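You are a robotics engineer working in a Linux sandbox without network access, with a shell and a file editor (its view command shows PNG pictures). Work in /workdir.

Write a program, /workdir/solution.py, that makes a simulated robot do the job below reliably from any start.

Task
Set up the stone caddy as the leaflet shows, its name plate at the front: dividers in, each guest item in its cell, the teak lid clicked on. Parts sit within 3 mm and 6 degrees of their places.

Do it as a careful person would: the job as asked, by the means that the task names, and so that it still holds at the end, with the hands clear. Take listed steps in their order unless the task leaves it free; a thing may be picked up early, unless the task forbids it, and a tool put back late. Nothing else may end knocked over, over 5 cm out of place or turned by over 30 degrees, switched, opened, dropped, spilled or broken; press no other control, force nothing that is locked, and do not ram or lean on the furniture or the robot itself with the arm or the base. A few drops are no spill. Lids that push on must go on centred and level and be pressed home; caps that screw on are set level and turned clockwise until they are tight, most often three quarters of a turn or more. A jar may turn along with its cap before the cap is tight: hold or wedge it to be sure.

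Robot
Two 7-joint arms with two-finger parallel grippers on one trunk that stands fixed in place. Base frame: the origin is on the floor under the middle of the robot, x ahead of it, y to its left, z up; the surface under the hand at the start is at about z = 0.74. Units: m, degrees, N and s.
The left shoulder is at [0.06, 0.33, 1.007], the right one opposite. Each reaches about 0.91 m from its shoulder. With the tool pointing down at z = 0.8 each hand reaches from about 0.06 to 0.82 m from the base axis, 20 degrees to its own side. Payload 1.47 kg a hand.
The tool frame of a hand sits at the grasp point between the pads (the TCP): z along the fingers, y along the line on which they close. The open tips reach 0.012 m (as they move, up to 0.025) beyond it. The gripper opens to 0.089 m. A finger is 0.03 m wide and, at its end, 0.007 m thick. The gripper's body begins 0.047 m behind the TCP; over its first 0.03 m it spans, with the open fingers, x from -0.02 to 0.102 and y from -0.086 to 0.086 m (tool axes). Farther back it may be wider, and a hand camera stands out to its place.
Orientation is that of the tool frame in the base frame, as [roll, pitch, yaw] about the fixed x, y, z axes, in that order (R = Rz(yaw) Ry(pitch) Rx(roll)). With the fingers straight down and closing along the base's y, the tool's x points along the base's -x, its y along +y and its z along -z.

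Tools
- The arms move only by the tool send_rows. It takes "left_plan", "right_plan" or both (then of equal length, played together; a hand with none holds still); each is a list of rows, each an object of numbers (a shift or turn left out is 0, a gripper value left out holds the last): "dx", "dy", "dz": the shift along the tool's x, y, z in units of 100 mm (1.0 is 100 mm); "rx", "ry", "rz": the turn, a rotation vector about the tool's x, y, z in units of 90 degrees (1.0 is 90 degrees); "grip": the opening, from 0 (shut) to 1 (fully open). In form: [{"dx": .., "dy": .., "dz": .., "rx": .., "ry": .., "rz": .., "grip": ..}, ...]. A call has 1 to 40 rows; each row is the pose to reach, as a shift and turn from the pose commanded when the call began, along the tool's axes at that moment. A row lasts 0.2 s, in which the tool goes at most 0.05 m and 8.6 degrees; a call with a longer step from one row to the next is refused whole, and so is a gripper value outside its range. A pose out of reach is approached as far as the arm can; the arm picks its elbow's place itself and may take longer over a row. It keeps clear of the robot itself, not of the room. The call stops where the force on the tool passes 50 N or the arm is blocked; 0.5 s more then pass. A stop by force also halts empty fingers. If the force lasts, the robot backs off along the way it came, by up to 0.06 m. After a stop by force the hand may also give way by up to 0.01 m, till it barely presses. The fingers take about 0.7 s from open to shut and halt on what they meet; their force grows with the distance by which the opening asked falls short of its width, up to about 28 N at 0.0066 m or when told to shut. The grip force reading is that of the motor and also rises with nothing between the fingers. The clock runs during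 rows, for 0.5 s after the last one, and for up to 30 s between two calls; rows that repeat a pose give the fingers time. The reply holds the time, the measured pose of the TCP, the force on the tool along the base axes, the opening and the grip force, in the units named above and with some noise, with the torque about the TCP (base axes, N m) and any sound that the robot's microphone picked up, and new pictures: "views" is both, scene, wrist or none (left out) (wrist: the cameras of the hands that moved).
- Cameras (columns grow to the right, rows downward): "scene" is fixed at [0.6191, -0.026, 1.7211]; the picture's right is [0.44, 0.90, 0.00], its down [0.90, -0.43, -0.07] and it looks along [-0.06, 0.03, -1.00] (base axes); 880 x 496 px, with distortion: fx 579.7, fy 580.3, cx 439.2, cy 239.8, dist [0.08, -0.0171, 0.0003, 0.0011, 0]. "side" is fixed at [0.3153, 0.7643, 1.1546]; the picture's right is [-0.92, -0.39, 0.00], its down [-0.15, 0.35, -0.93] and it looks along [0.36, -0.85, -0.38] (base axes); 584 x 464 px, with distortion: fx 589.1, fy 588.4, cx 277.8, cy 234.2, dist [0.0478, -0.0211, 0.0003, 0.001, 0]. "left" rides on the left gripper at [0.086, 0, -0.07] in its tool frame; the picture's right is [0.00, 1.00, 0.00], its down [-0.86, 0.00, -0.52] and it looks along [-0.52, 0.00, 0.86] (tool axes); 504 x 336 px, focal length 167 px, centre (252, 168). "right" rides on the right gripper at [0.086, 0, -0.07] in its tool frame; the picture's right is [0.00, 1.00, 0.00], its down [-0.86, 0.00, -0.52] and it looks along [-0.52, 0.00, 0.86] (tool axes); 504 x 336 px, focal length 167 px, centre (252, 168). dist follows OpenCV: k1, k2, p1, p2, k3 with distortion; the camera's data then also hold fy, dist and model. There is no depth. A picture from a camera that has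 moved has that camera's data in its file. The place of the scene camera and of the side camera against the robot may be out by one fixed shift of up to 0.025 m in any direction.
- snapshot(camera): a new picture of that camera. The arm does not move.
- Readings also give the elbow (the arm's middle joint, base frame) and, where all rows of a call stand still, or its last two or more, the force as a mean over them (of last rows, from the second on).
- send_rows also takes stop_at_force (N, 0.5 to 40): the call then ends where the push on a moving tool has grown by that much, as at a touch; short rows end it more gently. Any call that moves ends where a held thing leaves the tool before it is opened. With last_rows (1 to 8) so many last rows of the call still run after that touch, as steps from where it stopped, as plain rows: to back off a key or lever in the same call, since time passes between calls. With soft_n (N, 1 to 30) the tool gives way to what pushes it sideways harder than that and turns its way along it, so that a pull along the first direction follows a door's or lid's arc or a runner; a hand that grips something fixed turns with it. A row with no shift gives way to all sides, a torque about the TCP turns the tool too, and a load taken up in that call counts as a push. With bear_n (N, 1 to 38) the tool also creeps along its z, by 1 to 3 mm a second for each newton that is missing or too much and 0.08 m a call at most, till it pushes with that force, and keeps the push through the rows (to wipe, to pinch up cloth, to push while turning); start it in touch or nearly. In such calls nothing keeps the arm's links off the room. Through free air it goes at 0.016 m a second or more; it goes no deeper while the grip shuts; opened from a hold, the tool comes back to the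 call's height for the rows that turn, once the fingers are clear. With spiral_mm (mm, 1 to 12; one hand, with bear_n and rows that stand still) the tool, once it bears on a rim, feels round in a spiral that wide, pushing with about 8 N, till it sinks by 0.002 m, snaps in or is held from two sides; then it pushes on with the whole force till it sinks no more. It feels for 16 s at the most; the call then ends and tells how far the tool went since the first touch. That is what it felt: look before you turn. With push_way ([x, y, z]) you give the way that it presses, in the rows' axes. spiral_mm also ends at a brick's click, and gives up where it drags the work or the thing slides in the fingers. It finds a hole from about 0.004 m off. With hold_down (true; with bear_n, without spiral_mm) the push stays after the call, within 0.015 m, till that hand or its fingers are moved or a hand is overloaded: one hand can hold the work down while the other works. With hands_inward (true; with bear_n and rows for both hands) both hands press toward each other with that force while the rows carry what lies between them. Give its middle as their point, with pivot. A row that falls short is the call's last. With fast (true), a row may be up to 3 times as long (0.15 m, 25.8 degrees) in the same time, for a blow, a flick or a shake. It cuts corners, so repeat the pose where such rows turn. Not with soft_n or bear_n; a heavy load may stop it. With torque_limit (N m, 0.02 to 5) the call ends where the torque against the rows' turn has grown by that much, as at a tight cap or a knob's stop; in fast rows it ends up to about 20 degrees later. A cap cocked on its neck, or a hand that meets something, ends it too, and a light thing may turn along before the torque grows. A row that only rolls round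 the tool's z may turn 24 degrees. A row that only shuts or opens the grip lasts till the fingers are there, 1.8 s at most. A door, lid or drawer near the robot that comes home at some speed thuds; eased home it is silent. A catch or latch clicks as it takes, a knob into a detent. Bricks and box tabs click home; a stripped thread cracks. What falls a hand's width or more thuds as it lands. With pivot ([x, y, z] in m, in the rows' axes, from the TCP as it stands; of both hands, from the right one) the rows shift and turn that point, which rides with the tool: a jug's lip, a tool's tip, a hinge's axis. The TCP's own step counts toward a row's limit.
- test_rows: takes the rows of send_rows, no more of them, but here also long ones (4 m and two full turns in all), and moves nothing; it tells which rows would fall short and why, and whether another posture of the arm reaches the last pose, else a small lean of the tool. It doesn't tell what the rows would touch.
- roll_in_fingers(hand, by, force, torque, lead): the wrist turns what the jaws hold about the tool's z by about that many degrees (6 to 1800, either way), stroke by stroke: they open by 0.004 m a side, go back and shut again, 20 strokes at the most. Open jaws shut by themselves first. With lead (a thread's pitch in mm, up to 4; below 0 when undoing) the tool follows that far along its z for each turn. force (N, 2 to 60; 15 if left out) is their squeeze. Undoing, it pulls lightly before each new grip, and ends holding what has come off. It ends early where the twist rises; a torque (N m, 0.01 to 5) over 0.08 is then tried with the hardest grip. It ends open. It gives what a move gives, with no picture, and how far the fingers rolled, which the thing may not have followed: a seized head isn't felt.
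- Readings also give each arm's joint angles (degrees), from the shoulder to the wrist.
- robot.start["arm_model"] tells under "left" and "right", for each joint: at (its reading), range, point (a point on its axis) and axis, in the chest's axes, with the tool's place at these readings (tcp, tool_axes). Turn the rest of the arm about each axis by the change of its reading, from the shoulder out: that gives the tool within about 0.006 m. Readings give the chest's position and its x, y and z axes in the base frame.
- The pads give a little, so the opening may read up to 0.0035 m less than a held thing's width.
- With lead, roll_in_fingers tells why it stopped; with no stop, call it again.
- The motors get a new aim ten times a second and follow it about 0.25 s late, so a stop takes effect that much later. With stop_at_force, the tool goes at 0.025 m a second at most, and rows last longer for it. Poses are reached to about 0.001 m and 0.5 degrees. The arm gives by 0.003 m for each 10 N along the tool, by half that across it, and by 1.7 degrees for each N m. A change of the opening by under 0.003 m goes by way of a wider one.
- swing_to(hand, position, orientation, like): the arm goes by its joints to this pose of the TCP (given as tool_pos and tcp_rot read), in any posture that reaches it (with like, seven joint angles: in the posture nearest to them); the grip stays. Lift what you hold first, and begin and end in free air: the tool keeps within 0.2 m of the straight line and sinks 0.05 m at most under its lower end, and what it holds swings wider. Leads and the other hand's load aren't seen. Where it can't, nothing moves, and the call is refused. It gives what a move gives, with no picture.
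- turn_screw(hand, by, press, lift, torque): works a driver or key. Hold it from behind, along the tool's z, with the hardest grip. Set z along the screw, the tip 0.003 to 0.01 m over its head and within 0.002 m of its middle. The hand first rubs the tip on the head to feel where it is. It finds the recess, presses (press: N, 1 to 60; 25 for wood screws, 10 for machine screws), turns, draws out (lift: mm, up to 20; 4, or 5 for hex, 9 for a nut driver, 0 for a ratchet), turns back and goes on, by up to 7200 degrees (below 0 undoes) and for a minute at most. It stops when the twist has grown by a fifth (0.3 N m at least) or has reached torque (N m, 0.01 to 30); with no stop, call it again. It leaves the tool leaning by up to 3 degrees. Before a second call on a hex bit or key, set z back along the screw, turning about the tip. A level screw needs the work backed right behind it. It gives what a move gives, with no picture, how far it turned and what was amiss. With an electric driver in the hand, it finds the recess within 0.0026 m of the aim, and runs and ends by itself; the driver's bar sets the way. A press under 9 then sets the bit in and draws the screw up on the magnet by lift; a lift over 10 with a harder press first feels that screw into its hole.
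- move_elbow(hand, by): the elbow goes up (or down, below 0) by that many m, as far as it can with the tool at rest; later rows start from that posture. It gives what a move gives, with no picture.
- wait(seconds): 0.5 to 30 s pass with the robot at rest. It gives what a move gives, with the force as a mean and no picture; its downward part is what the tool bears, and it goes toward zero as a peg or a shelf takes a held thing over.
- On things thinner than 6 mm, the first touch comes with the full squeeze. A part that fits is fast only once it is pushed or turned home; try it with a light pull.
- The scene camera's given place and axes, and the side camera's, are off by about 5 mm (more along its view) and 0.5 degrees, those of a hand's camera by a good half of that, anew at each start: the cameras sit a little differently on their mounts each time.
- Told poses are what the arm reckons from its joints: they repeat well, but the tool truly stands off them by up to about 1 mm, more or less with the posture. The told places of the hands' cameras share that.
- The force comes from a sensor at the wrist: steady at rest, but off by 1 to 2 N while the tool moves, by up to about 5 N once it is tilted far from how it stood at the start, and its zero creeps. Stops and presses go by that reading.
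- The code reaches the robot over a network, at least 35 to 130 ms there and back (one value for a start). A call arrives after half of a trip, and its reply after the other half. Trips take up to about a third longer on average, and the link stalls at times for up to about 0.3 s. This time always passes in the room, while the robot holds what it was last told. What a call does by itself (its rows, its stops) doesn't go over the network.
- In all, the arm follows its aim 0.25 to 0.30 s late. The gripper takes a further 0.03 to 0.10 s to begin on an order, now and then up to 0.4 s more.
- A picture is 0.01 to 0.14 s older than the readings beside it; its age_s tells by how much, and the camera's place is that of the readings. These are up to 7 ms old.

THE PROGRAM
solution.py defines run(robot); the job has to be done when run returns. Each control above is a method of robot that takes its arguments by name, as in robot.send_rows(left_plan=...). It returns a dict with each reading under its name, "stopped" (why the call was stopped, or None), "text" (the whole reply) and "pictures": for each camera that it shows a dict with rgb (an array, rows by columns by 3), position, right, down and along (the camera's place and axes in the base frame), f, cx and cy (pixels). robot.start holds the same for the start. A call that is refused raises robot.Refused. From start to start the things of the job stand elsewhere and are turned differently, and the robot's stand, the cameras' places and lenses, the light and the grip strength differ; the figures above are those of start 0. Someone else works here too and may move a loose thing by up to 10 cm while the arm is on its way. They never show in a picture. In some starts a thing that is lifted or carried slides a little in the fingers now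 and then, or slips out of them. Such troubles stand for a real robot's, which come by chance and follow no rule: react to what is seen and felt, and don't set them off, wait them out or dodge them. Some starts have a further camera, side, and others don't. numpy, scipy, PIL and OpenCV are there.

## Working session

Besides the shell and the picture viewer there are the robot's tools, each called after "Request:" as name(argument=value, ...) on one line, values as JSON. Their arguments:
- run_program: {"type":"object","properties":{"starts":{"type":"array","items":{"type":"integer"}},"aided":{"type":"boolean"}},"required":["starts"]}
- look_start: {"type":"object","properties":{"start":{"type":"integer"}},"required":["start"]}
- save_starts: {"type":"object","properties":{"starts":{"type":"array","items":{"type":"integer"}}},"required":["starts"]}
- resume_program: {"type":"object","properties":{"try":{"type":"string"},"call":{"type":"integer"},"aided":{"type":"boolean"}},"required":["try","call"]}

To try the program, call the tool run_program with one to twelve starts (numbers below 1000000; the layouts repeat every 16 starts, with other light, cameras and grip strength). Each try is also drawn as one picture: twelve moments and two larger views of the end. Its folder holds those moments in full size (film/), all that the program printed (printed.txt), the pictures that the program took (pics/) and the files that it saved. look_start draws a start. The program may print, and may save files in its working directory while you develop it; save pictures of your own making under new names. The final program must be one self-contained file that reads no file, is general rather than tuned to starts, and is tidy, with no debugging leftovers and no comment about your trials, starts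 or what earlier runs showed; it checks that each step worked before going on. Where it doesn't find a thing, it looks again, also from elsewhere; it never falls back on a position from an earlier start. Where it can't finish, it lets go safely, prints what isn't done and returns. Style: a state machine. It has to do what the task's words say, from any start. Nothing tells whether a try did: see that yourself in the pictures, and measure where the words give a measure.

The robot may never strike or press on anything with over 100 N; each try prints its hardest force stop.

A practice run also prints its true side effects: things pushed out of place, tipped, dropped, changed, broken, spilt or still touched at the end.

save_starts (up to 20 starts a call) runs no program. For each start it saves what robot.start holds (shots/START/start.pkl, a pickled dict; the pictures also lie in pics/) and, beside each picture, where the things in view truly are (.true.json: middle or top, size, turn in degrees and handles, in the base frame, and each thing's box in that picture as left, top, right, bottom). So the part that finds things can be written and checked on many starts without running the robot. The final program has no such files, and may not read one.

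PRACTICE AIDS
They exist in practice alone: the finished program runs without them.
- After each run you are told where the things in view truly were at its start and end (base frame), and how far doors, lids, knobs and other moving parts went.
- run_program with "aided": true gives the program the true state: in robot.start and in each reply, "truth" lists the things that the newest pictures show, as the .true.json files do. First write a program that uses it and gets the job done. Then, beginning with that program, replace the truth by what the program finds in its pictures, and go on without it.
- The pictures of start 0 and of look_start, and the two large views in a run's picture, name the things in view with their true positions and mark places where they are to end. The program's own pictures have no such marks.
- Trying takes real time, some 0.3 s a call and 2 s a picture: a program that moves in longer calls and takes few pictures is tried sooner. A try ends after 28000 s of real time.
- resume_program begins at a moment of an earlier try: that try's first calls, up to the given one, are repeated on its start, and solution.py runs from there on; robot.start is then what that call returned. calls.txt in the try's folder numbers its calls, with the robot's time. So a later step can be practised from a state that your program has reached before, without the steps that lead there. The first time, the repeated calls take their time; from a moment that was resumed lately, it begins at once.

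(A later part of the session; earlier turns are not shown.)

```bash
cd /workdir && cat src/f_world.py
```

```text
# ---------------------------------------------------------------------------------------------
# What is known of the table
# ---------------------------------------------------------------------------------------------

class World:
    """The things, where they were last seen, and the bare table between them."""

    def __init__(self):
        self.fixes = {camera: np.zeros(6) for camera in ('scene', 'side', 'left', 'right')}
        self.leaflet, self.stand = make_leaflet(), make_stand()
        self.caddy, self.parts = make_caddy(), make_parts()
        self.jar, self.lid = self.parts[-2:]
        self.front_known = False
        self.room = np.zeros(GROUND.shape[:2], np.float32)

    def known(self, *but):
        return [thing for thing in [self.leaflet, self.caddy] + self.parts
                if thing.pose is not None and thing not in but]

    def loose(self):
        return [part for part in self.parts if not part.placed]

    def lying(self, *but):
        """The loose parts that are known to be somewhere."""
        return [part for part in self.loose() if part.pose is not None and part not in but]

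    def place_of(self, part):
        """The pose that the part is to have."""
        return (self.jar if part is self.lid else self.caddy).pose @ part.home

    def obstacles(self, *but):
        return self.known(*but) + [self.stand] * (self.stand.pose is not None)

    def hiders(self, *but):
        return [(thing.shape, thing.pose) for thing in self.obstacles(*but)]

    def hidden(self, points, eye, *but):
        """Which of the points are hidden from the eye by something."""
        hidden = np.zeros(len(points), bool)
        for shape, pose in self.hiders(*but):
            starts = apply(inverse(pose), points)
            hidden |= shape.crosses(starts, apply(inverse(pose), eye) - starts, 0.005)
        return hidden

    def move_caddy(self, pose):
        """Gives the caddy a new pose; what is in it goes along."""
        for part in self.parts:
            if part.placed:
                part.pose = pose @ inverse(self.caddy.pose) @ part.pose
        self.caddy.pose = pose

    def others(self, thing):
        """What else is known. The parts in the caddy count as the caddy, and the stand is no
        more than a backdrop to the dividers."""
        if thing is self.caddy:
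            return self.known(thing, *(part for part in self.parts if part.placed))
        return self.known(thing) if thing.is_divider else self.obstacles(thing)

    def gone(self, view, thing, least):
        """Whether the view shows that the thing has left its place."""
        merit = Search(view, thing, self.others(thing)).merit(thing.pose)
        log('merit', view.camera, thing.name, merit)
        return merit is not None and merit < least

    def find(self, view, thing):
        """Seeks the thing all over the table; tells whether it was found."""
        best, found = 0.85, None
        hiders = [(other.shape, other.pose) for other in self.others(thing)]
        for merit, pose, rest in Search(view, thing, self.others(thing)).anywhere():
            mistaken = {rest, thing.rest} == {'racked', 'upright'}      # they look alike from afar
            if merit > 0.5 and not mistaken and not self.over_caddy(thing, pose):
                estimate = measure([view], thing, pose, rest, hiders)
                score = merit + 0.5 * estimate.share + 0.1 * (rest == thing.rest)
                log('find', view.camera, thing.name, rest, merit, estimate.share, estimate.pose[:3, 3] * 1000)
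                if score > best:
                    best, found = score, (estimate.pose, rest)
        if found and thing is self.caddy and self.front_known:
            flipped = abs(wrap(yaw_of(found[0]) - yaw_of(thing.pose))) > 90
            self.move_caddy(found[0] @ turn('z', 180 * flipped))
        elif found:
            thing.pose, thing.rest = found
            if thing.rest == 'fallen':
                thing.fell_near = thing.middle
        return found is not None

    def over_caddy(self, thing, pose):
        if thing is self.caddy or self.caddy.pose is None:
            return False
        middle = apply(inverse(self.caddy.pose) @ pose, thing.shape.middle)
        return np.all(np.abs(middle[:2]) < CADDY_HALF)

    def likely_spot(self, view, part):
        """Where to look for a fallen part: where its colour shows near the place of its fall, or
        farther off once that has been in vain."""
        if part.pose is not None:
            return part.middle
        chart = seen_from_above(view, Search(view, part, self.others(part)).own, TABLE + RIM)
        away = np.linalg.norm(GROUND - part.fell_near[:2], axis=-1) / (1 + 2 * len(part.looked))
        chart = cv2.blur(chart, (11, 11)) * np.exp(-(away / 0.15) ** 2)
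        for spot in part.looked:
            chart[np.linalg.norm(GROUND - spot[:2], axis=-1) < 0.05] = 0
        cell = np.unravel_index(chart.argmax(), chart.shape)
        log('spot', chart[cell], GROUND[cell] * 1000, part.fell_near * 1000)
        return np.r_[GROUND[cell] if chart[cell] > 0.08 else part.fell_near[:2], TABLE + 0.075]

    def guesses(self, searches, part, middle):
        """The poses, with their rests, that a part may have whose colours show about the middle:
        those that suit them best, and either way up in a cell of the caddy."""
        for pose, rest in first_guesses(searches, middle):
            pose = climb(searches, pose, rest)
            if rest == 'astray' or not self.over_caddy(part, pose):
                yield pose, rest
                if rest in ('fallen', 'astray'):
                    yield part.turned_over(pose), rest
        for column, row in itertools.product((-1, 0, 1), (-1, 1)):
            pose = self.caddy.pose @ cell_pose(column, row)
            if length((pose[:3, 3] - middle)[:2]) < PITCH / 2:
                yield pose, 'astray'
                yield pose @ shift(z=part.top) @ turn('y', 180), 'astray'

    def locate(self, views, part, spot):
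        """Finds out how the part lies near the spot, be it on the table or on something else;
        tells whether it was found."""
        space = coloured_space([Search(view, part, self.others(part)) for view in views], spot)
        if len(space) < 10:
            return False
        middle, found = np.median(space, axis=0), []
        searches = [Search(view, part, self.others(part), middle[2] - 0.03) for view in views]
        for pose, rest in self.guesses(searches, part, middle):
            estimate = measure(views, part, pose, rest, self.hiders(part), (8, 6, 4, 3, 2, 1.5))
            found.append((max(overlap(searches, estimate.pose), 0), estimate, rest))
        most = max(covered for covered, _, _ in found) + 1
        scores = [covered / most + estimate.share + 0.15 * (rest != 'astray')
                  for covered, estimate, rest in found]
        for i in np.argsort(scores)[::-1][:6]: log('locate', part.name, found[i][2], found[i][0] / most, found[i][1].share, found[i][1].sought, apply(found[i][1].pose, part.shape.middle) * 1000, 'z', found[i][1].pose[:3, 2])
        _, estimate, rest = found[int(np.argmax(scores))]
        if estimate.share < 0.45:
            return False
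        part.pose, part.rest, part.fell_near = estimate.pose, rest, None
        if len(part.shape.solids) == 1:
            self.judge_way_up(views, part)
        return True

    def contrast_of_marks(self, views, part, pose):
        """How much the part's best seen mark stands out from the surface on both sides of it."""
        best = 0.0
        for view, (points, way, step) in itertools.product(views, part.marks):
            points, way, step = apply(pose, points), pose[:3, :3] @ way, step @ pose[:3, :3].T
            pixels = view.project(np.array([points, points - step, points + step]))
            eye = view.pose[:3, 3]
            shown = view.open_to(pixels[0]) & ~self.hidden(points + way * 0.004, eye, part)
            if shown.mean() > 0.4 and unit(eye - points[0]) @ way > 0.25:
                colours = np.log(view.sample(view.rgb, pixels) + 10)[:, shown]
                best = max(best, np.linalg.norm(colours[1:] - colours[0], axis=-1).min(0).mean())
        return best

    def judge_way_up(self, views, part):
        """For a part whose outline is the same both ways up: turns its pose over if the marks show
        better so. Where they don't tell, the more upright pose is taken."""
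        poses = part.pose, part.turned_over(part.pose)
        contrasts = [self.contrast_of_marks(views, part, pose) for pose in poses]
        log('   marks', *contrasts)
        part.in_doubt = max(contrasts) < 2 * min(contrasts) + 0.15
        part.pose = poses[np.argmax(contrasts + part.in_doubt * np.array(poses)[:, 2, 2])]

    def survey(self, view):
        """Forgets the loose parts that have left their places, and seeks all that is missing."""
        if self.leaflet.pose is None:
            merit, pose = find_leaflet(view, self.leaflet)
            if merit < 0.5:
                raise Setback('the leaflet is not to be seen')
            self.leaflet.pose = measure([view], self.leaflet, pose, 'upright', [], (4, 3, 2)).pose
        for part in self.lying():
            if self.gone(view, part, 0.5):
                part.forget()
        if self.caddy.pose is None or self.gone(view, self.caddy, 0.7):
            self.find(view, self.caddy)
        for part in self.loose():
            if part.pose is None and not part.held:
                self.find(view, part)
        racked = [part.pose for part in self.lying() if part.rest == 'racked']
        if len(racked) == 3:
            self.stand.pose = standing(*np.mean(racked, axis=0)[:2, 3], TABLE, yaw_of(racked[0]))
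        self.chart_room(view)

    def align_scene(self, view):
        """Corrects the fixed camera's place by the caddy, which has been measured from close by."""
        seen = climb([Search(view, self.caddy, [])], self.caddy.pose, self.caddy.rest)
        place = self.fixes[view.camera][:3] + view.told[:3, :3].T @ (self.caddy.pose - seen)[:3, 3]
        if length(place) > 0.04:
            raise Setback('the caddy has been moved')
        self.fixes[view.camera][:3] = place
        caddy = Estimate(self.caddy.shape, self.caddy.colours, self.caddy.pose, np.zeros(6))
        fit([(view, [caddy])], self.hiders(self.caddy),
            camera_spread=(0.02, 0.02, 0.015, 0.5, 0.5, 0.5))
        log('aligned', self.fixes[view.camera][:3] * 1000, caddy.share)
        for thing in [self.leaflet] + self.loose():
            if thing.rest != 'astray':
                thing.pose = None
        self.survey(view)

    def plate_shows(self, view, side):
        """Whether the brass plate is seen on the caddy's long wall toward side."""
        y = CADDY_HALF[1] * np.sign(self.caddy.pose[:3, 1] @ side)
        points = apply(self.caddy.pose, [(x, y, z) for x in np.linspace(-0.022, 0.022, 12)
                                         for z in np.linspace(0.008, 0.032, 13)])
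        pixels = view.project(points)
        free = view.open_to(pixels) & ~self.hidden(points, view.pose[:3, 3], self.caddy)
        brass = view.sample(view.masks['yellow'], pixels[None])[0]
        log('plate', free.mean(), brass[free].mean())
        return free.mean() > 0.3 and brass[free].mean() > 0.04

    def fit_caddy(self, views, hiders=(), camera_spread=None):
        """Fits the caddy, which may be some way off its known pose."""
        caddy = self.caddy
        start = climb([Search(views[0], caddy, self.others(caddy))], caddy.pose, caddy.rest)
        estimate = Estimate(caddy.shape, caddy.colours, start, (0.02, 0.02, 0, 0, 0, 3))
        fit([(view, [estimate]) for view in views], self.hiders(caddy) + list(hiders),
            (8, 6, 4, 3, 2, 1.5, 1.5), camera_spread)
        return estimate

    def measure_caddy(self, views, calibrate):
        """Measures the caddy from close by; with calibrate, also how the camera is mounted."""
        estimate = self.fit_caddy(views, (), (0.004,) * 3 + (0.5,) * 3 if calibrate else None)
        log('caddy', calibrate, (estimate.pose - self.caddy.pose)[:2, 3] * 1000, estimate.matched, estimate.sought, estimate.change[6], self.fixes[views[0].camera][:3] * 1000, np.degrees(self.fixes[views[0].camera][3:]))
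        if estimate.share < 0.4:
            if calibrate:
                self.fixes[views[0].camera][:] = 0
            raise Setback('the caddy is not where it was')
        self.move_caddy(estimate.pose)

    def refine(self, views, part):
        """Measures a loose part from close by. The last of the views must show it there, and its
        neighbours where they were."""
        search = Search(views[-1], part, self.others(part))
        rough = len(views) == 1 and part.rest != 'astray'
        pose = climb([search], part.pose, part.rest) if rough else part.pose
        estimate = measure(views, part, pose, part.rest, self.hiders(part), (6, 4, 3, 2, 1.5))
        merit = search.merit(estimate.pose)
        log('refine', part.name, 'merit', merit, 'share', estimate.share, estimate.sought, 'climb', (pose - part.pose)[:2, 3] * 1000, 'moved', (estimate.pose - part.pose)[:2, 3] * 1000, wrap(yaw_of(estimate.pose) - yaw_of(part.pose)), 'at', estimate.pose[:2, 3] * 1000)
        if estimate.share < 0.5 or (len(views) == 1 if merit is None else merit < 0.3):
            part.forget()
            raise Setback('the %s is not where it was' % part.name)
        part.pose = estimate.pose
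        for other in self.lying(part):
            near = not other.is_divider and length(other.middle - part.middle) < 0.25
            if near and self.gone(views[-1], other, 0.1):
                other.forget()
                raise Setback('the %s has been moved' % other.name)

    def measure_hold(self, view, hand):
        """Measures how the held part sits in the fingers. It may have sunk there, a bottle may
        lean toward one of them, and a divider may have pitched."""
        part, down = hand.held, -view.tool[2, :3]
        spread = (0.0004, 0.0003, 0.003, 1.5 if part.cap else 0.2, 4 * part.is_divider, 0.2)
        estimates = [Estimate(part.shape, part.colours, shift(*down * sunk) @ hand.hold, spread,
                              shift(z=tip_reach(hand.gap) - 0.006), in_hand=True)
                     for sunk in (0.001, 0.005, 0.009)[:1 if part.is_divider else 3]]
        for estimate in estimates:
            fit([(view, [estimate])], self.hiders())
        best = max(estimates, key=lambda estimate: estimate.share)
        log('hold', part.name, (best.pose - hand.hold)[:3, 3] * 1000, np.degrees(best.change[3:6]), best.matched, best.sought)
        if abs(np.degrees(best.change[4])) > 1.2:
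            hand.hold = best.pose
        elif not part.is_divider:
            sunk = max(down @ (best.pose - hand.hold)[:3, 3], 0)
            lean = best.pivot @ turn('x', np.degrees(best.change[3])) @ inverse(best.pivot)
            hand.hold = shift(*down * sunk) @ lean @ hand.hold

    def track(self, views, thing, pose, spread, hiders=()):
        """Fits a thing that should be much at this pose."""
        estimate = Estimate(thing.shape, thing.colours, pose, spread)
        fit([(view, [estimate]) for view in views], self.hiders(thing) + list(hiders))
        log('track', thing.name, estimate.change[:3] * 1000, np.degrees(estimate.change[3:6]), estimate.matched, estimate.sought)
        return estimate

    def in_sight(self, part, pose, eye):
        """Whether the eye sees past the bottles to the foot of an item that is held at this pose;
        for the lid, also to the top of the jar."""
        points = [pose[:3, 3]]
        if part is self.lid:
            points.append(apply(self.jar.pose, (0, 0, self.jar.top)))
        return part.is_divider or not self.hidden(np.array(points), eye, self.jar).any()

    def sight_in(self, view, hand):
        """Measures the held part and what it goes into in one picture."""
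        self.measure_hold(view, hand)
        held = [(hand.held.shape, hand.pose @ hand.hold)]
        caddy = self.track([view], self.caddy, self.caddy.pose, (5e-4, 5e-4, 0, 0, 0, 0.3), held)
        if caddy.share < 0.85:
            moved = self.fit_caddy([view], held)
            log('wide', moved.share, (moved.pose - self.caddy.pose)[:2, 3] * 1000)
            caddy = moved if moved.share > caddy.share + 0.05 else caddy
        if caddy.share < 0.5:
            self.find(view, self.caddy)
            raise Setback('the caddy is not where it was')
        self.move_caddy(caddy.pose)
        if hand.held is self.lid:
            jar = self.track([view], self.jar, self.jar.pose, (5e-4, 5e-4, 0, 0, 0, 0), held)
            self.jar.pose = jar.pose

    def sits(self, views, part):
        """Whether the views show the part down at its place, and upright; if so, notes that."""
        place, spin = self.place_of(part), 3 * bool(part.period)
        free = self.track(views, part, place, (0.001, 0.001, 0.004, 3, 3, spin))
        seen = free.share >= 0.4 and free.matched >= 20
        if not seen or free.change[2] > 0.0035 or lean_of(free.pose) > 5:
            return False
        if not part.is_divider:
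            place = self.track(views, part, place, (0.001, 0.001, 0, 0, 0, spin)).pose
        part.pose, part.rest, part.fell_near = place, 'upright', None
        return True

    def missing(self, view):
        """The items that should show in the caddy by their colours, and don't."""
        return [part for part in self.parts if not part.is_divider and part is not self.jar
                and (Search(view, part, []).merit(part.pose) or 0) < 0.25]

    def chart_room(self, view):
        """Maps how far each spot is from anything but bare table and the known things."""
        bare = view.masks['table'] & ~view.masks['dark']
        for thing in self.known(self.leaflet):
            if thing.rest != 'racked':
                mask, window = view.silhouette(thing.shape, thing.pose, 5)
                bare[window] |= mask
        bare = cv2.morphologyEx(bare.astype(np.uint8), cv2.MORPH_CLOSE, disc(2))
        chart = seen_from_above(view, bare, TABLE + STAND_TOP / 2) > 0.5
        self.room = cv2.distanceTransform(chart.astype(np.uint8), cv2.DIST_L2, 5) * CELL

    def room_at(self, points):
        cells = np.round((points[..., :2] - GROUND[0, 0]) / CELL).astype(int)
        cells = np.clip(cells, 0, np.array(self.room.shape) - 1)
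        return self.room[cells[..., 0], cells[..., 1]]

    def clearance(self, points, *but):
        """How near the points come to a thing, or to low clutter; 0.03 at the most."""
        points = points.reshape(-1, 3)
        least = 0.03
        low = points[points[:, 2] < TABLE + STAND_TOP + least]
        if len(low):
            above = np.maximum(low[:, 2] - TABLE - STAND_TOP, 0)
            least = min(least, np.hypot(self.room_at(low), above).min())
        for thing in self.obstacles(*but):
            corners = apply(thing.pose, thing.shape.corners)
            near = np.all((points > corners.min(0) - least) & (points < corners.max(0) + least), 1)
            if near.any():
                local = apply(inverse(thing.pose), points[near])
                least = min(least, thing.shape.distance(local).min())
        return least
```

```bash
cd /workdir && cat src/e_search.py; cat dev/lib.py; head -70 runs/047_start310/calls.txt | cut -c1-200; ls runs/047_start310 runs/047_start310/pics | head -60
```

```text
# ---------------------------------------------------------------------------------------------
# Finding things by their colours
# ---------------------------------------------------------------------------------------------

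CELL = 0.003        # the step of GROUND, a grid over the table
GROUND = np.stack(np.meshgrid(np.arange(0.2, 1.1, CELL), np.arange(-0.66, 0.66, CELL),
                              indexing='ij'), axis=-1)


def seen_from_above(view, image, z):
    """The image, laid onto the level z as a map over GROUND; 0 outside the picture."""
    points = np.dstack([GROUND, np.full(GROUND.shape[:2], z)])
    pixels = view.project(points)
    ahead = apply(inverse(view.pose), points)[..., 2] > 0.02
    return view.sample(image, pixels) * (view.inside(pixels, 0) & ahead)


def find_leaflet(view, leaflet):
    """The leaflet stands where a band of its width is not table, with table before and beside."""
    board = ~view.masks['table'] & ~view.covered
    board = cv2.blur(board.astype(np.float32), (3, 3))
    half, lie = leaflet.shape.high[0], leaflet.rests['upright'][0]
    across, up = np.linspace(-half + 0.01, half - 0.01, 14), np.linspace(0.01, 0.09, 5)
    inside = ([(x, 0, 0.01) for x in across],
              [(s * (half - 0.01), 0, z) for z in up for s in (-1, 1)])
    outside = ([(x, -0.008, -0.008) for x in across],
               *([(s * (half + 0.012), 0, z) for z in up] for s in (-1, 1)))
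    spots = GROUND[GROUND[:, 0, 0] > 0.55][::2, ::2].reshape(-1, 2)
    spots = np.c_[spots, np.full(len(spots), TABLE)]
    round_about = view.sample(cv2.blur(board, (15, 15)), view.project(spots)[None])[0]
    spots = spots[np.abs(round_about - 0.5) < 0.4]
    best = 0.0, None
    for yaw in range(-135, -44, 2):
        def cover(points):
            pixels = view.project(spots[None] + apply(turn('z', yaw) @ lie, points)[:, None])
            return view.sample(board, pixels).mean(0)

        scores = np.min([cover(p) for p in inside], 0) - np.mean([cover(p) for p in outside], 0)
        if scores.max() > best[0]:
            best = scores.max(), standing(*spots[scores.argmax()], yaw) @ lie
    return best


class Search:
    """Looks for one thing in one view by its colours. Others are things whose place is known;
    they may hide it with what they have above the level of its foot."""

    def __init__(self, view, thing, others, level=TABLE):
        self.view, self.thing = view, thing
        self.own = view.masks[thing.colours[0]] & ~view.covered
        self.weights = np.where(view.faint.get(thing.colours[0], False), 0.25, -1.0)
        self.weights = np.where(self.own, 1.0, self.weights).astype(np.float32)
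        for colour in thing.colours[1:] + thing.contents:
            self.weights[view.masks[colour]] = 0.25
        self.blind = view.covered.copy()
        for other in others:
            mask, window = view.silhouette(other.shape, other.pose, 2)
            theirs = np.any([view.masks[colour][window] for colour in other.colours], axis=0)
            self.blind[window] |= mask & (theirs == (self.weights[window] > 0))
            mask, window = view.silhouette(other.shape, other.pose, 2, level)
            self.blind[window] |= mask & (self.weights[window] < 0)
        self.alike = self.own & self.blind & (thing.colours[0] == 'grey')
        self.own &= ~self.blind
        self.weights[self.blind] = 0
        self.weights[self.alike] = 0.25
        dark = (view.light < -0.45) & ~self.own & (self.weights > 0)
        self.cap_gain = np.where(dark, 0.75, -1.5 * self.own)

    def overlap(self, pose):
        """How well the thing's outline covers its colours, and that of its cap the dark."""
        mask, window = self.view.silhouette(self.thing.shape, pose)
        total, cap = self.weights[window][mask].sum(), self.thing.cap
        if cap and unit(self.view.pose[:3, 3] - apply(pose, cap.middle)) @ pose[:3, 2] > -0.6:
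            mask, window = self.view.silhouette(cap, pose)
            total += self.cap_gain[window][mask].sum()
        return float(total)

    def merit(self, pose):
        """Near 1 where the thing's colours fill its outline and don't spill over it; None
        where too little of it would show."""
        wide, window = self.view.silhouette(self.thing.shape, pose, 5)
        mask = cv2.erode(wide.astype(np.uint8), disc(5)) > 0
        ring = wide & ~(cv2.dilate(mask.astype(np.uint8), disc(1)) > 0) & ~self.blind[window]
        shown = mask & ~self.blind[window]
        framed = self.view.inside(self.view.project(apply(pose, self.thing.shape.corners)))
        if shown.sum() < max(15, 0.25 * mask.sum()) or framed.mean() < 0.4:
            return None
        own = self.own[window]
        filled = (self.weights[window][shown] > 0).mean() * min(1, 4 * own[shown].mean())
        return float(filled - (own[ring].mean() if ring.any() else 0))

    def stencil(self, pose):
        """A filter for the map: the thing's footprint, less a ring round it."""
        corners = apply(pose, self.thing.shape.corners)[:, :2]
        half = int(np.abs(corners).max() / CELL) + 7
        mask = np.zeros((2 * half + 1,) * 2, np.uint8)
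        paint(mask, corners[:, ::-1] / CELL + half)
        ring = cv2.dilate(mask, disc(6)) - cv2.dilate(mask, disc(1))
        return (mask / mask.sum() - ring / ring.sum()).astype(np.float32)

    def anywhere(self):
        """The places where the thing may be, each with its merit, its pose and its rest."""
        found = []
        for rest, (lie, period) in self.thing.rests.items():
            corners = apply(lie, self.thing.shape.corners)
            chart = seen_from_above(self.view, self.own, TABLE + 0.6 * corners[:, 2].max())
            yaws = np.arange(0, min(max(period, 1), 180), 10 if np.ptp(corners) > 0.09 else 22.5)
            replies = np.array([cv2.filter2D(chart, -1, self.stencil(turn('z', yaw) @ lie))
                                for yaw in yaws])
            strongest = replies.max(0)
            for _ in range(3):
                cell = np.unravel_index(strongest.argmax(), strongest.shape)
                if strongest[cell] < max(0.12, 0.5 * replies.max()):
                    break
                strongest[np.linalg.norm(GROUND - GROUND[cell], axis=-1) < 0.03] = 0
                yaw = yaws[replies[(slice(None), *cell)].argmax()]
                for flip in (0, 180) if period == 360 else (0,):
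                    pose = climb([self], standing(*GROUND[cell], TABLE, yaw + flip) @ lie, rest)
                    found.append((self.merit(pose) or 0.0, pose, rest))
        return found


def freedom(thing, rest):
    """Which of the three shifts and three turns change the thing's look, as it rests so."""
    if rest == 'astray':
        return np.ones(6, bool)
    return np.array([1, 1, 0, 0, 0, thing.rests[rest][1]], bool)


def overlap(searches, pose):
    return sum(search.overlap(pose) for search in searches)


def climb(searches, pose, rest):
    """The pose nearby that covers the thing's colours best."""
    thing, stride, best = searches[0].thing, 0.008, overlap(searches, pose)
    while stride > 0.0007:
        middle = shift(*apply(pose, thing.shape.middle))
        sizes = np.repeat((stride, stride / length(thing.shape.high - thing.shape.middle)), 3)
        trials = [middle @ twist(sign * step) @ inverse(middle) @ pose
                  for step in np.diag(sizes)[freedom(thing, rest)] for sign in (1, -1)]
        scores = [overlap(searches, trial) for trial in trials]
        if max(scores) > best:
            best, pose = max(scores), trials[int(np.argmax(scores))]
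        else:
            stride /= 2
    return pose


def measure(views, thing, pose, rest, hiders, reaches=(3, 2, 1.5)):
    """Fits the thing to its edges in the views."""
    spread = np.where(freedom(thing, rest), np.repeat((0.004, 4), 3), (0, 0, 0.0003, 0, 0, 0))
    estimate = Estimate(thing.shape, thing.colours, pose, spread)
    fit([(view, [estimate]) for view in views], hiders, reaches)
    return estimate


def coloured_space(searches, spot):
    """The points near the spot that show the thing's colour in all the views. Well above the
    caddy's rim, it doesn't matter if the caddy has the same."""
    near = np.arange(-0.09, 0.09, 0.004)
    lines = spot[0] + near, spot[1] + near, TABLE + np.arange(0.002, 0.15, 0.004)
    points = np.stack(np.meshgrid(*lines), axis=-1).reshape(len(near), -1, 3)
    votes = 0
    for search in searches:
        pixels = search.view.project(points)
        alike = search.view.sample(search.alike, pixels) * (points[..., 2] > TABLE + RIM + 0.02)
        votes = votes + search.view.sample(search.own, pixels) + alike
    return points[votes > max(votes.max() - 0.5, 1.5)]


def first_guesses(searches, middle):
    """Poses to start from, with the thing's body about the middle, each with its rest: for each
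    way in which it may rest, the few that suit its colours best and are unlike each other."""
    thing, shape = searches[0].thing, searches[0].thing.shape
    guesses = {rest: [standing(*middle[:2], TABLE, yaw) @ shift(*-apply(lie, shape.core)[:2]) @ lie
                      for yaw in range(0, period or 1, 15)]
               for rest, (lie, period) in thing.rests.items()}
    guesses['astray'] = [standing(*middle, yaw) @ turn('x', tilt) @ turn('z', spin)
                         @ shift(*-shape.core)
                         for yaw in range(0, 360, 20) for tilt in np.arange(0, 181, 22.5)
                         for spin in range(0, thing.period or 1, 30)]
    for rest, poses in guesses.items():
        kept = []
        for pose in sorted(poses, key=lambda pose: -overlap(searches, pose)):
            if len(kept) < (10 if rest == 'astray' else 4) and all(
                    shape.distance(apply(inverse(other) @ pose, shape.corners)).max() > 0.007
                    for other in kept):
                kept.append(pose)
                yield pose, rest
import glob,pickle,json
exec(''.join(open(f).read() for f in sorted(glob.glob('/workdir/src/[a-y]_*.py'))))
from common import load,truth,grid
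def told_tool(d,h):
    T=shift(*d[h+'_tool_pos']);T[:3,:3]=Rotation.from_euler('xyz',d[h+'_tcp_rot'],degrees=True).as_matrix();return T
def overlay(view,matches,k=3,box=None,extra=()):
    im=cv2.resize(view.rgb[:,:,::-1].astype(np.uint8),None,fx=k,fy=k,interpolation=cv2.INTER_CUBIC)
    allp=[]
    for v,e,pts,pix,nrm,_ in matches:
        if v is not view: continue
        pose=e.frame(v)@e.pose
        P=e.shape.edges(apply(inverse(pose),v.pose[:3,3]))[0]
        for q in v.project(apply(pose,P)): cv2.circle(im,tuple(np.int32(np.round((q+.5)*k-.5))),1,(0,0,255),-1)
        if len(pts)==0: continue
        miss=((v.project(apply(pose,pts))-pix)*nrm).sum(1)
        for q,m in zip(pix,miss): cv2.circle(im,tuple(np.int32(np.round((q+.5)*k-.5))),1,(0,255,0) if abs(m)<.8 else (0,255,255),-1)
        if e.colours!=('finger',): allp.append(pix)
    if box and allp:
        c=(np.vstack(allp).min(0)+np.vstack(allp).max(0))/2*k
        im=cv2.warpAffine(im,np.array([[1,0,-int(c[0]-box/2)],[0,1,-int(c[1]-box/2)]],float),(box,box))
    return im
def misses(matches):
    return [((v.project(apply(e.frame(v)@e.pose,pts))-pix)*nrm).sum(1) for v,e,pts,pix,nrm,_ in matches]
NM={'shampoo':'guest shampoo bottle','body lotion':'guest body lotion bottle','shower gel':'guest shower gel bottle','bath salts':'bath salts box','shower cap':'shower cap box','cotton jar':'cotton jar','teak lid':'teak lid','long divider':'long divider','first short divider':'short divider','second short divider':'short divider','caddy':'stone caddy'}
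def outline(v,things,col=(0,255,0)):
    im=v.rgb[:,:,::-1].astype(np.uint8).copy()
    for th in things:
        mask,win=v.silhouette(th.shape,th.pose); full=np.zeros(v.size,np.uint8); full[win]=mask
        cv2.drawContours(im,cv2.findContours(full,0,1)[0],-1,col,1)
    return im
def surveyed(pic,T):
    w=World(); v=View('scene',pic,w.fixes); w.survey(v)
    t=[t for t in T if t['name']=='stone caddy'][0]; P=standing(*t['centre'][:2],TABLE,t['yaw'])
    v.fixes['scene'][:3]=-v.told[:3,:3].T@(w.caddy.pose[:3,3]-P[:3,3])
    fit([(v,[Estimate(w.caddy.shape,w.caddy.colours,P,np.zeros(6))])],camera_spread=(.02,.02,.015,.5,.5,.5))
    for th in w.known(): th.pose=None
    w.caddy.pose=P; w.survey(v); w.chart_room(v); w.front_known=True
    return w,v
def log(*a): print(*[np.round(x,2) if isinstance(x,(float,np.ndarray)) else x for x in a])
class Fake:
    def __init__(s): s.start=load(0)
def hands(): return [Hand(Fake(),'left',1),Hand(Fake(),'right',-1)]
def true_world(s):
    T=truth(s); w,v=surveyed(load(s)['pictures']['scene'],T); return w,v
def loadview(path):
    d=pickle.load(open(path,'rb')); w=World(); w.fixes.update({c:f.copy() for c,f in d['state']['fixes'].items()})
    for t in [w.leaflet,w.caddy]+w.parts: t.pose,t.rest,t.placed=d['state']['things'][t.name]
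    w.room+=1
    import os
    for f in sorted(glob.glob(os.path.dirname(path)+'/state*.pkl'))[:6]:
        th=pickle.load(open(f,'rb'))[2]; r=[th[p.name] for p in w.parts[:3]]
        if all(x[0] is not None and x[1]=='racked' for x in r): w.stand.pose=standing(*np.mean([x[0] for x in r],0)[:2,3],TABLE,yaw_of(r[0][0]))
    return w,View(d['camera'],d['picture'],w.fixes,d['tool'],d['gap']),d
1 2.5 s send_rows
2 4.0 s swing_to
3 6.8 s send_rows
4 10.8 s swing_to
5 10.9 s snapshot
6 20.5 s send_rows
7 25.1 s send_rows
8 25.9 s send_rows
9 26.9 s send_rows
10 34.4 s send_rows
11 35.4 s send_rows
12 39.3 s send_rows
13 43.7 s swing_to
14 43.8 s snapshot
15 51.6 s send_rows
16 54.4 s send_rows
17 55.4 s send_rows
18 59.3 s send_rows
19 60.3 s send_rows
20 64.3 s send_rows
21 65.3 s send_rows
22 69.6 s send_rows
23 70.6 s send_rows
24 83.3 s send_rows
25 84.3 s send_rows
26 88.9 s send_rows
27 90.1 s send_rows
28 91.1 s send_rows
29 92.0 s send_rows
30 93.4 s send_rows
31 94.4 s send_rows
32 96.0 s send_rows
33 97.4 s send_rows
34 101.9 s send_rows
35 104.5 s send_rows
36 105.5 s send_rows
37 106.9 s send_rows
38 110.8 s send_rows
39 114.2 s swing_to
40 114.2 s snapshot
41 120.1 s send_rows
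42 122.5 s send_rows
43 123.5 s send_rows
44 124.9 s send_rows
45 126.9 s send_rows
46 128.1 s send_rows
47 129.9 s send_rows
48 130.9 s send_rows
49 131.9 s send_rows
50 135.9 s send_rows
51 138.3 s swing_to
52 138.3 s snapshot
53 144.5 s send_rows
54 149.1 s send_rows
55 150.3 s send_rows
56 151.3 s send_rows
57 155.4 s send_rows
58 156.4 s send_rows
59 160.7 s send_rows
60 161.7 s send_rows
61 165.5 s send_rows
62 166.5 s send_rows
63 176.9 s send_rows
64 178.5 s send_rows
65 179.5 s send_rows
66 183.5 s send_rows
67 184.7 s send_rows
68 185.7 s send_rows
69 186.6 s send_rows
70 188.4 s send_rows
runs/047_start310:
calls.txt
film
film.png
pics
printed.txt
solution.py

runs/047_start310/pics:
000_left.json
000_left.png
000_right.json
000_right.png
000_scene.json
000_scene.png
000_side.json
000_side.png
006_scene.json
006_scene.png
012_left.json
012_left.png
015_left.json
015_left.png
019_scene.json
019_scene.png
023_right.json
023_right.png
026_right.json
026_right.png
029_right.json
029_right.png
032_right.json
032_right.png
035_right.json
035_right.png
039_right.json
039_right.png
054_scene.json
054_scene.png
058_left.json
058_left.png
069_scene.json
069_scene.png
074_left.json
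074_left.png
076_left.json
076_left.png
079_left.json
079_left.png
081_left.json
081_left.png
085_left.json
085_left.png
088_left.json
088_left.png
097_left.json
097_left.png
1022_scene.json
1022_scene.png
1026_left.json
```

```bash
cd /workdir && cat dev/common.py; cat runs/047_start311/pics/006_scene.json | head -c 900; ls runs/047_start311/pics | head -30; ls shots | tr '\n' ' '; cat src/c_parts.py
```

```text
import pickle,cv2,numpy as np,json,glob
def load(s): return pickle.load(open(f'/workdir/shots/{s}/start.pkl','rb'))
def truth(s):
    out={}
    for f in glob.glob(f'/workdir/shots/{s}/pics/*.true.json'):
        for t in json.load(open(f))['things']:
            out[(t['name'],tuple(t['centre']))]=t
    return sorted(out.values(),key=lambda t:t['name'])
def proj(p,P):
    P=np.asarray(P,float)-np.asarray(p['position'])
    x=P@np.asarray(p['right']);y=P@np.asarray(p['down']);z=P@np.asarray(p['along'])
    x=x/z;y=y/z
    if 'dist' in p:
        k1,k2,p1,p2,k3=p['dist'];r=x*x+y*y;g=1+k1*r+k2*r*r+k3*r**3
        x,y=x*g+2*p1*x*y+p2*(r+2*x*x),y*g+p1*(r+2*y*y)+2*p2*x*y
    return np.stack([p['cx']+p['f']*x,p['cy']+p.get('fy',p['f'])*y],-1)
def crop(p,P,r,k):
    u,v=proj(p,P); M=np.array([[k,0,-(u-r)*k],[0,k,-(v-r)*k]])
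    return cv2.warpAffine(p['rgb'][:,:,::-1].copy(),M,(int(2*r*k),int(2*r*k)),flags=cv2.INTER_CUBIC)
def grid(ims,n):
    ims=list(ims)
    while len(ims)%n: ims.append(ims[0]*0)
    return np.vstack([np.hstack(ims[i:i+n]) for i in range(0,len(ims),n)])
000_left.json
000_left.png
000_right.json
000_right.png
000_scene.json
000_scene.png
000_side.json
000_side.png
007_scene.json
007_scene.png
011_left.json
011_left.png
014_left.json
014_left.png
018_left.json
018_left.png
022_scene.json
022_scene.png
023_scene.json
023_scene.png
024_scene.json
024_scene.png
025_scene.json
025_scene.png
026_scene.json
026_scene.png
027_scene.json
027_scene.png
028_scene.json
028_scene.png
0 1 10 100 101 102 103 104 105 106 107 108 109 11 110 111 112 113 114 115 116 117 118 119 12 120 121 122 123 124 125 126 127 128 129 13 130 131 132 133 134 135 136 137 138 139 14 15 2 3 4 5 6 7 8 9 
# ---------------------------------------------------------------------------------------------
# The parts
# ---------------------------------------------------------------------------------------------

TABLE = 0.74
RIM, FLOOR, PITCH = 0.040, 0.014, 0.045     # the caddy's rim, its floor and its cells' spacing
CADDY_HALF, WALL = np.array([0.077, 0.0545]), 0.012
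STAND_FLOOR, STAND_TOP, DIVIDER_HEIGHT = 0.006, 0.017, 0.040

# Colours as log(red / green), log(blue / green), measured against the table in the same picture:
# that of grey things, and from there each hue's range of directions and its least strength.
GREY = np.array([0.12, -0.095])
HUES = {'teal': (163, 215, 0.30), 'blue': (115, 158, 0.33), 'purple': (45, 100, 0.20),
        'pink': (-18, 35, 0.14), 'wood': (-63, -28, 0.13), 'yellow': (-95, -65, 0.28)}


def caddy_shape():
    """The name plate is on the side toward -y."""
    (a, b), (c, d) = CADDY_HALF, CADDY_HALF - WALL
    shape = Shape(Block((-a, a), (-b, b), (0, FLOOR)),
                  *(Block((-a, a), (s * d, s * b), (0, RIM)) for s in (-1, 1)),
                  *(Block((s * c, s * a), (-b, b), (0, RIM)) for s in (-1, 1)), grazing=0.11)
    up = (0, 0, 1)
    for s in (-1, 1):
        shape.add_line((-a, s * b, RIM), (a, s * b, RIM), up, (0, s, 0))
        shape.add_line((s * a, -b, RIM), (s * a, b, RIM), up, (s, 0, 0))
        shape.add_line((-c, s * d, RIM), (c, s * d, RIM), up, (0, -s, 0), (-PITCH / 2, PITCH / 2))
        shape.add_line((s * c, -d, RIM), (s * c, d, RIM), up, (-s, 0, 0), (0,))
    return shape


def leaflet_shape():
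    """The board, in a frame that leans with it: x along its foot, z up its face."""
    half, height = 0.2115, 0.303
    shape = Shape(Block((-half, half), (0, 0.005), (0, height)))
    shape.add_line((-half, 0, 0), (half, 0, 0), (0, -1, 0), (0, 0, -1))
    for s in (-1, 1):
        shape.add_line((s * half, 0, 0), (s * half, 0, 0.2), (0, -1, 0), (s, 0, 0))
    return shape


def stand_shape():
    """The dividers' stand: a plate with three pairs of rails along x."""
    rails = [Block((-0.036, 0.036), (y - 0.007, y + 0.007), (0, STAND_TOP))
             for y in (-0.045, 0, 0.045)]
    return Shape(Block((-0.04, 0.04), (-0.065, 0.065), (0, STAND_FLOOR)), *rails)


def carton_shape():
    block = Block((-0.0184, 0.0184), (-0.0184, 0.0184), (0, 0.058))
    return Shape(block).add_block_edges(block)


def bottle_shape():
    body, cap = Drum(0.018, 0, 0.068), Drum(0.0125, 0.079, 0.092)
    shape = Shape(body, Drum(0.014, 0.068, 0.075), Drum(0.010, 0.075, 0.079), cap)
    shape.add_ring(0.0175, 0, -1).add_ring(0.0125, 0.079, -1).add_ring(0.012, 0.092, 1)
    return shape.add_limbs(body, cap)


def jar_shape():
    body = Drum(0.018, 0, 0.0465)
    shape = Shape(body, Drum(0.014, 0.0465, 0.0535)).add_ring(0.0175, 0, -1)
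    return shape.add_ring(0.018, 0.0465, 1).add_ring(0.0135, 0.0535, 1).add_limbs(body)


def lid_shape():
    drum = Drum(0.018, 0, 0.014)
    return Shape(drum).add_ring(0.0178, 0, -1).add_ring(0.0178, 0.014, 1).add_limbs(drum)


class Thing:
    """Something on the table.

    colours: its main colour, then others that it shows; contents: those of what may be in it.
    rests: the ways it can lie on the table, by name and the usual one first, each as its pose
    over a spot and the turn after which it looks the same (0 if round). Where it lies in none of
    them, on or against something, its rest is 'astray'.
    cap: the shape of its dark end, if it has one.
    """

    def __init__(self, name, shape, colours, rests, contents=()):
        self.name, self.shape, self.rests = name, shape, rests
        self.colours, self.contents = colours, contents
        self.top, self.period = shape.high[2], rests['upright'][1]
        self.pose, self.rest, self.cap = None, next(iter(rests)), None

    @property
    def middle(self):
        return apply(self.pose, self.shape.middle)


class Part(Thing):
    """Something that goes into the caddy.

    home: its pose there. entry: how far above that it first meets something. grasps: the ways to
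    hold it; the first, its head, is the one by which it goes in. marks: what tells its top from
    its foot where its outline doesn't; each has points, the way that they face, and a step that
    leads from them to plain surface on either side.
    """

    def __init__(self, name, shape, colours, rests, home, entry, grasps, marks=()):
        super().__init__(name, shape, colours, rests)
        self.home, self.entry, self.marks = home, entry, marks
        self.grasps, self.head = grasps, grasps[0]
        self.is_divider = 'racked' in rests
        self.placed = self.held = False
        self.fell_near = None       # where it may have fallen, till that has been looked into
        self.looked = []            # the spots at which it has been sought in vain since
        self.in_doubt = False       # whether it may be the other way up
        self.tried = []             # the poses of the finger tips that have failed to take it

    def lose(self, place):
        """Notes that it has got away near this place."""
        self.pose, self.fell_near, self.looked = None, np.array(place), []
        self.placed = self.held = False

    def forget(self):
        """Notes that it is no longer where it was. If it lay astray, it will be close by."""
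        if self.rest == 'astray':
            self.lose(self.middle)
        self.pose = None

    def has_failed(self, tips):
        return any(length((tips - other)[:3, 3]) < 0.007 and abs(tips[:3, 1] @ other[:3, 1]) > 0.95
                   for other in self.tried)

    def turned_over(self, pose):
        """The pose the other way up, with its body in the same space."""
        return pose @ shift(z=2 * self.shape.core[2]) @ turn('y', 180)

    def spins(self):
        """The turns about its own axis after which it is as it was."""
        return [turn('z', angle) for angle in range(0, 360, self.period or 15)]


def make_caddy():
    return Thing('caddy', caddy_shape(), ('grey',), {'upright': (np.eye(4), 180)}, (*HUES, 'dark'))


def make_leaflet():
    colours = ('grey', 'dark', *HUES)
    return Thing('leaflet', leaflet_shape(), colours, {'upright': (turn('x', -30), 360)})


def make_stand():
    return Thing('stand', stand_shape(), ('dark', 'grey'), {'upright': (np.eye(4), 180)})


def on_its_side(shape):
    return shift(0, shape.high[2] / 2, shape.high[1]) @ turn('x', 90)


def divider_grasps(size):
    """By the faces, at either end and from all round; and, for where it lies flat, from edge to
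    edge at one end."""
    half = DIVIDER_HEIGHT / 2
    by_faces = [Grasp((-end * (size / 2 - half), 0, half), 0.005, way=DOWN @ turn('y', end * slant))
                for slant in (0, 15, 30, 45, 68, 90, 112, 135, 158, 180) for end in (-1, 1)]
    by_edges = [Grasp((size / 2 - inset, -0.0017 * face, half), DIVIDER_HEIGHT,
                      way=turn('z', -slant * face) @ turn('x', 90 * face) @ turn('z', spin))
                for inset, slant in ((0.015, 0), (-0.002, 0), (0.008, 25))
                for face in (-1, 1) for spin in (0, 180)]
    return by_faces + by_edges


def make_divider(name, size, notches, edge, home, entry, off_middle):
    """The notches are in its upper edge (1) or its lower one (-1)."""
    block = Block((-size / 2, size / 2), (-0.0025, 0.0025), (0, DIVIDER_HEIGHT))
    shape, half = Shape(block).add_block_edges(block, {edge: notches}), DIVIDER_HEIGHT / 2
    rests = {'racked': (shift(z=STAND_FLOOR), 180), 'upright': (np.eye(4), 180),
             'fallen': (on_its_side(shape), 180)}
    grasps = [Grasp((off_middle, 0, 0.021), 0.005)] + divider_grasps(size)
    slots = [(x, 0.0015, half + edge * z) for x in notches for z in (0.004, 0.008, 0.012, 0.016)]
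    marks = [[apply(turn('z', side), item) for item in (slots, (0, 1, 0), (0.008, 0, 0))]
             for side in (0, 180)]
    return Part(name, shape, ('wood',), rests, home, entry, grasps, marks)


def cell_pose(column, row):
    return shift(column * PITCH, row * PITCH / 2, FLOOR)


def make_item(name, shape, colours, period, home, head, waist, marks=(), entry=DIVIDER_HEIGHT):
    """An item can be taken by its waist from above, from the side and from below; if it is short
    enough, also from end to end."""
    rests = {'upright': (np.eye(4), period), 'fallen': (on_its_side(shape), 180 if period else 360)}
    size = shape.high[2]
    most = 45 if size > 0.03 else 38        # the slant that keeps the camera off the table
    slants = (0, 15, -15, 30, -30, 45, -most, 90, -90, 180 - most)
    grasps = [head] + [waist.slanted(slant, size) for slant in slants]
    if size < FULL_GAP - 0.024:
        grasps += [Grasp((0, 0.004, size / 2), size, waist.gentle, turn('x', -90) @ turn('z', spin))
                   for spin in (0, 180)]
    return Part(name, shape, colours, rests, home, entry, grasps, marks)


def make_bottle(name, colour, column):
    bottle = make_item(name, bottle_shape(), (colour, 'grey', 'dark'), 0, cell_pose(column, 1),
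                       Grasp((0, 0, 0.080), 0.025), Grasp((0, 0, 0.042), 0.036))
    bottle.cap = Shape(bottle.shape.solids[-1])
    return bottle


def make_carton(name, colour, column):
    """Its marks are the line of print under its top."""
    line = [(0.0184, y, z) for y in np.linspace(-0.011, 0.011, 9) for z in (0.047, 0.048, 0.049)]
    marks = [[apply(turn('z', side), item) for item in (line, (1, 0, 0), (0, 0, 0.0055))]
             for side in range(0, 360, 90)]
    return make_item(name, carton_shape(), (colour,), 90, cell_pose(column, -1),
                     Grasp((0, 0, 0.042), 0.0368, True), Grasp((0, 0, 0.026), 0.0368, True), marks)


def make_jar():
    return make_item('cotton jar', jar_shape(), ('grey',), 0, cell_pose(0, -1),
                     Grasp((0, 0, 0.0475), 0.0287), Grasp((0, 0, 0.022), 0.036))


def make_lid():
    """Its mark is the dark inner wall of its hollow underside."""
    out = np.array([turn('z', angle)[:3, 0] for angle in range(0, 360, 10)])
    return make_item('teak lid', lid_shape(), ('wood',), 0, shift(z=0.0465),
                     Grasp((0, 0, 0.004), 0.036), Grasp((0, 0, 0.006), 0.036),
                     [(out * 0.013, (0, 0, -1), out * 0.003)], 0.007)


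def make_parts():
    """The parts in the leaflet's order. The back row is toward +y. A short divider is held
    beside its middle, where it crosses the long one."""
    crossings = (-PITCH / 2, PITCH / 2)
    shorts = [make_divider(which + ' short divider', 0.092, (0,), -1, standing(x, 0, FLOOR, 90),
                           DIVIDER_HEIGHT, -PITCH / 2)
              for which, x in zip(('first', 'second'), crossings)]
    return [make_divider('long divider', 0.137, crossings, 1, shift(z=FLOOR), RIM - FLOOR, 0),
            *shorts,
            make_bottle('shampoo', 'yellow', -1),
            make_bottle('body lotion', 'pink', 0),
            make_bottle('shower gel', 'teal', 1),
            make_carton('bath salts', 'purple', -1),
            make_carton('shower cap', 'blue', 1),
            make_jar(),
            make_lid()]cat: runs/047_start311/pics/006_scene.json: No such file or directory
```

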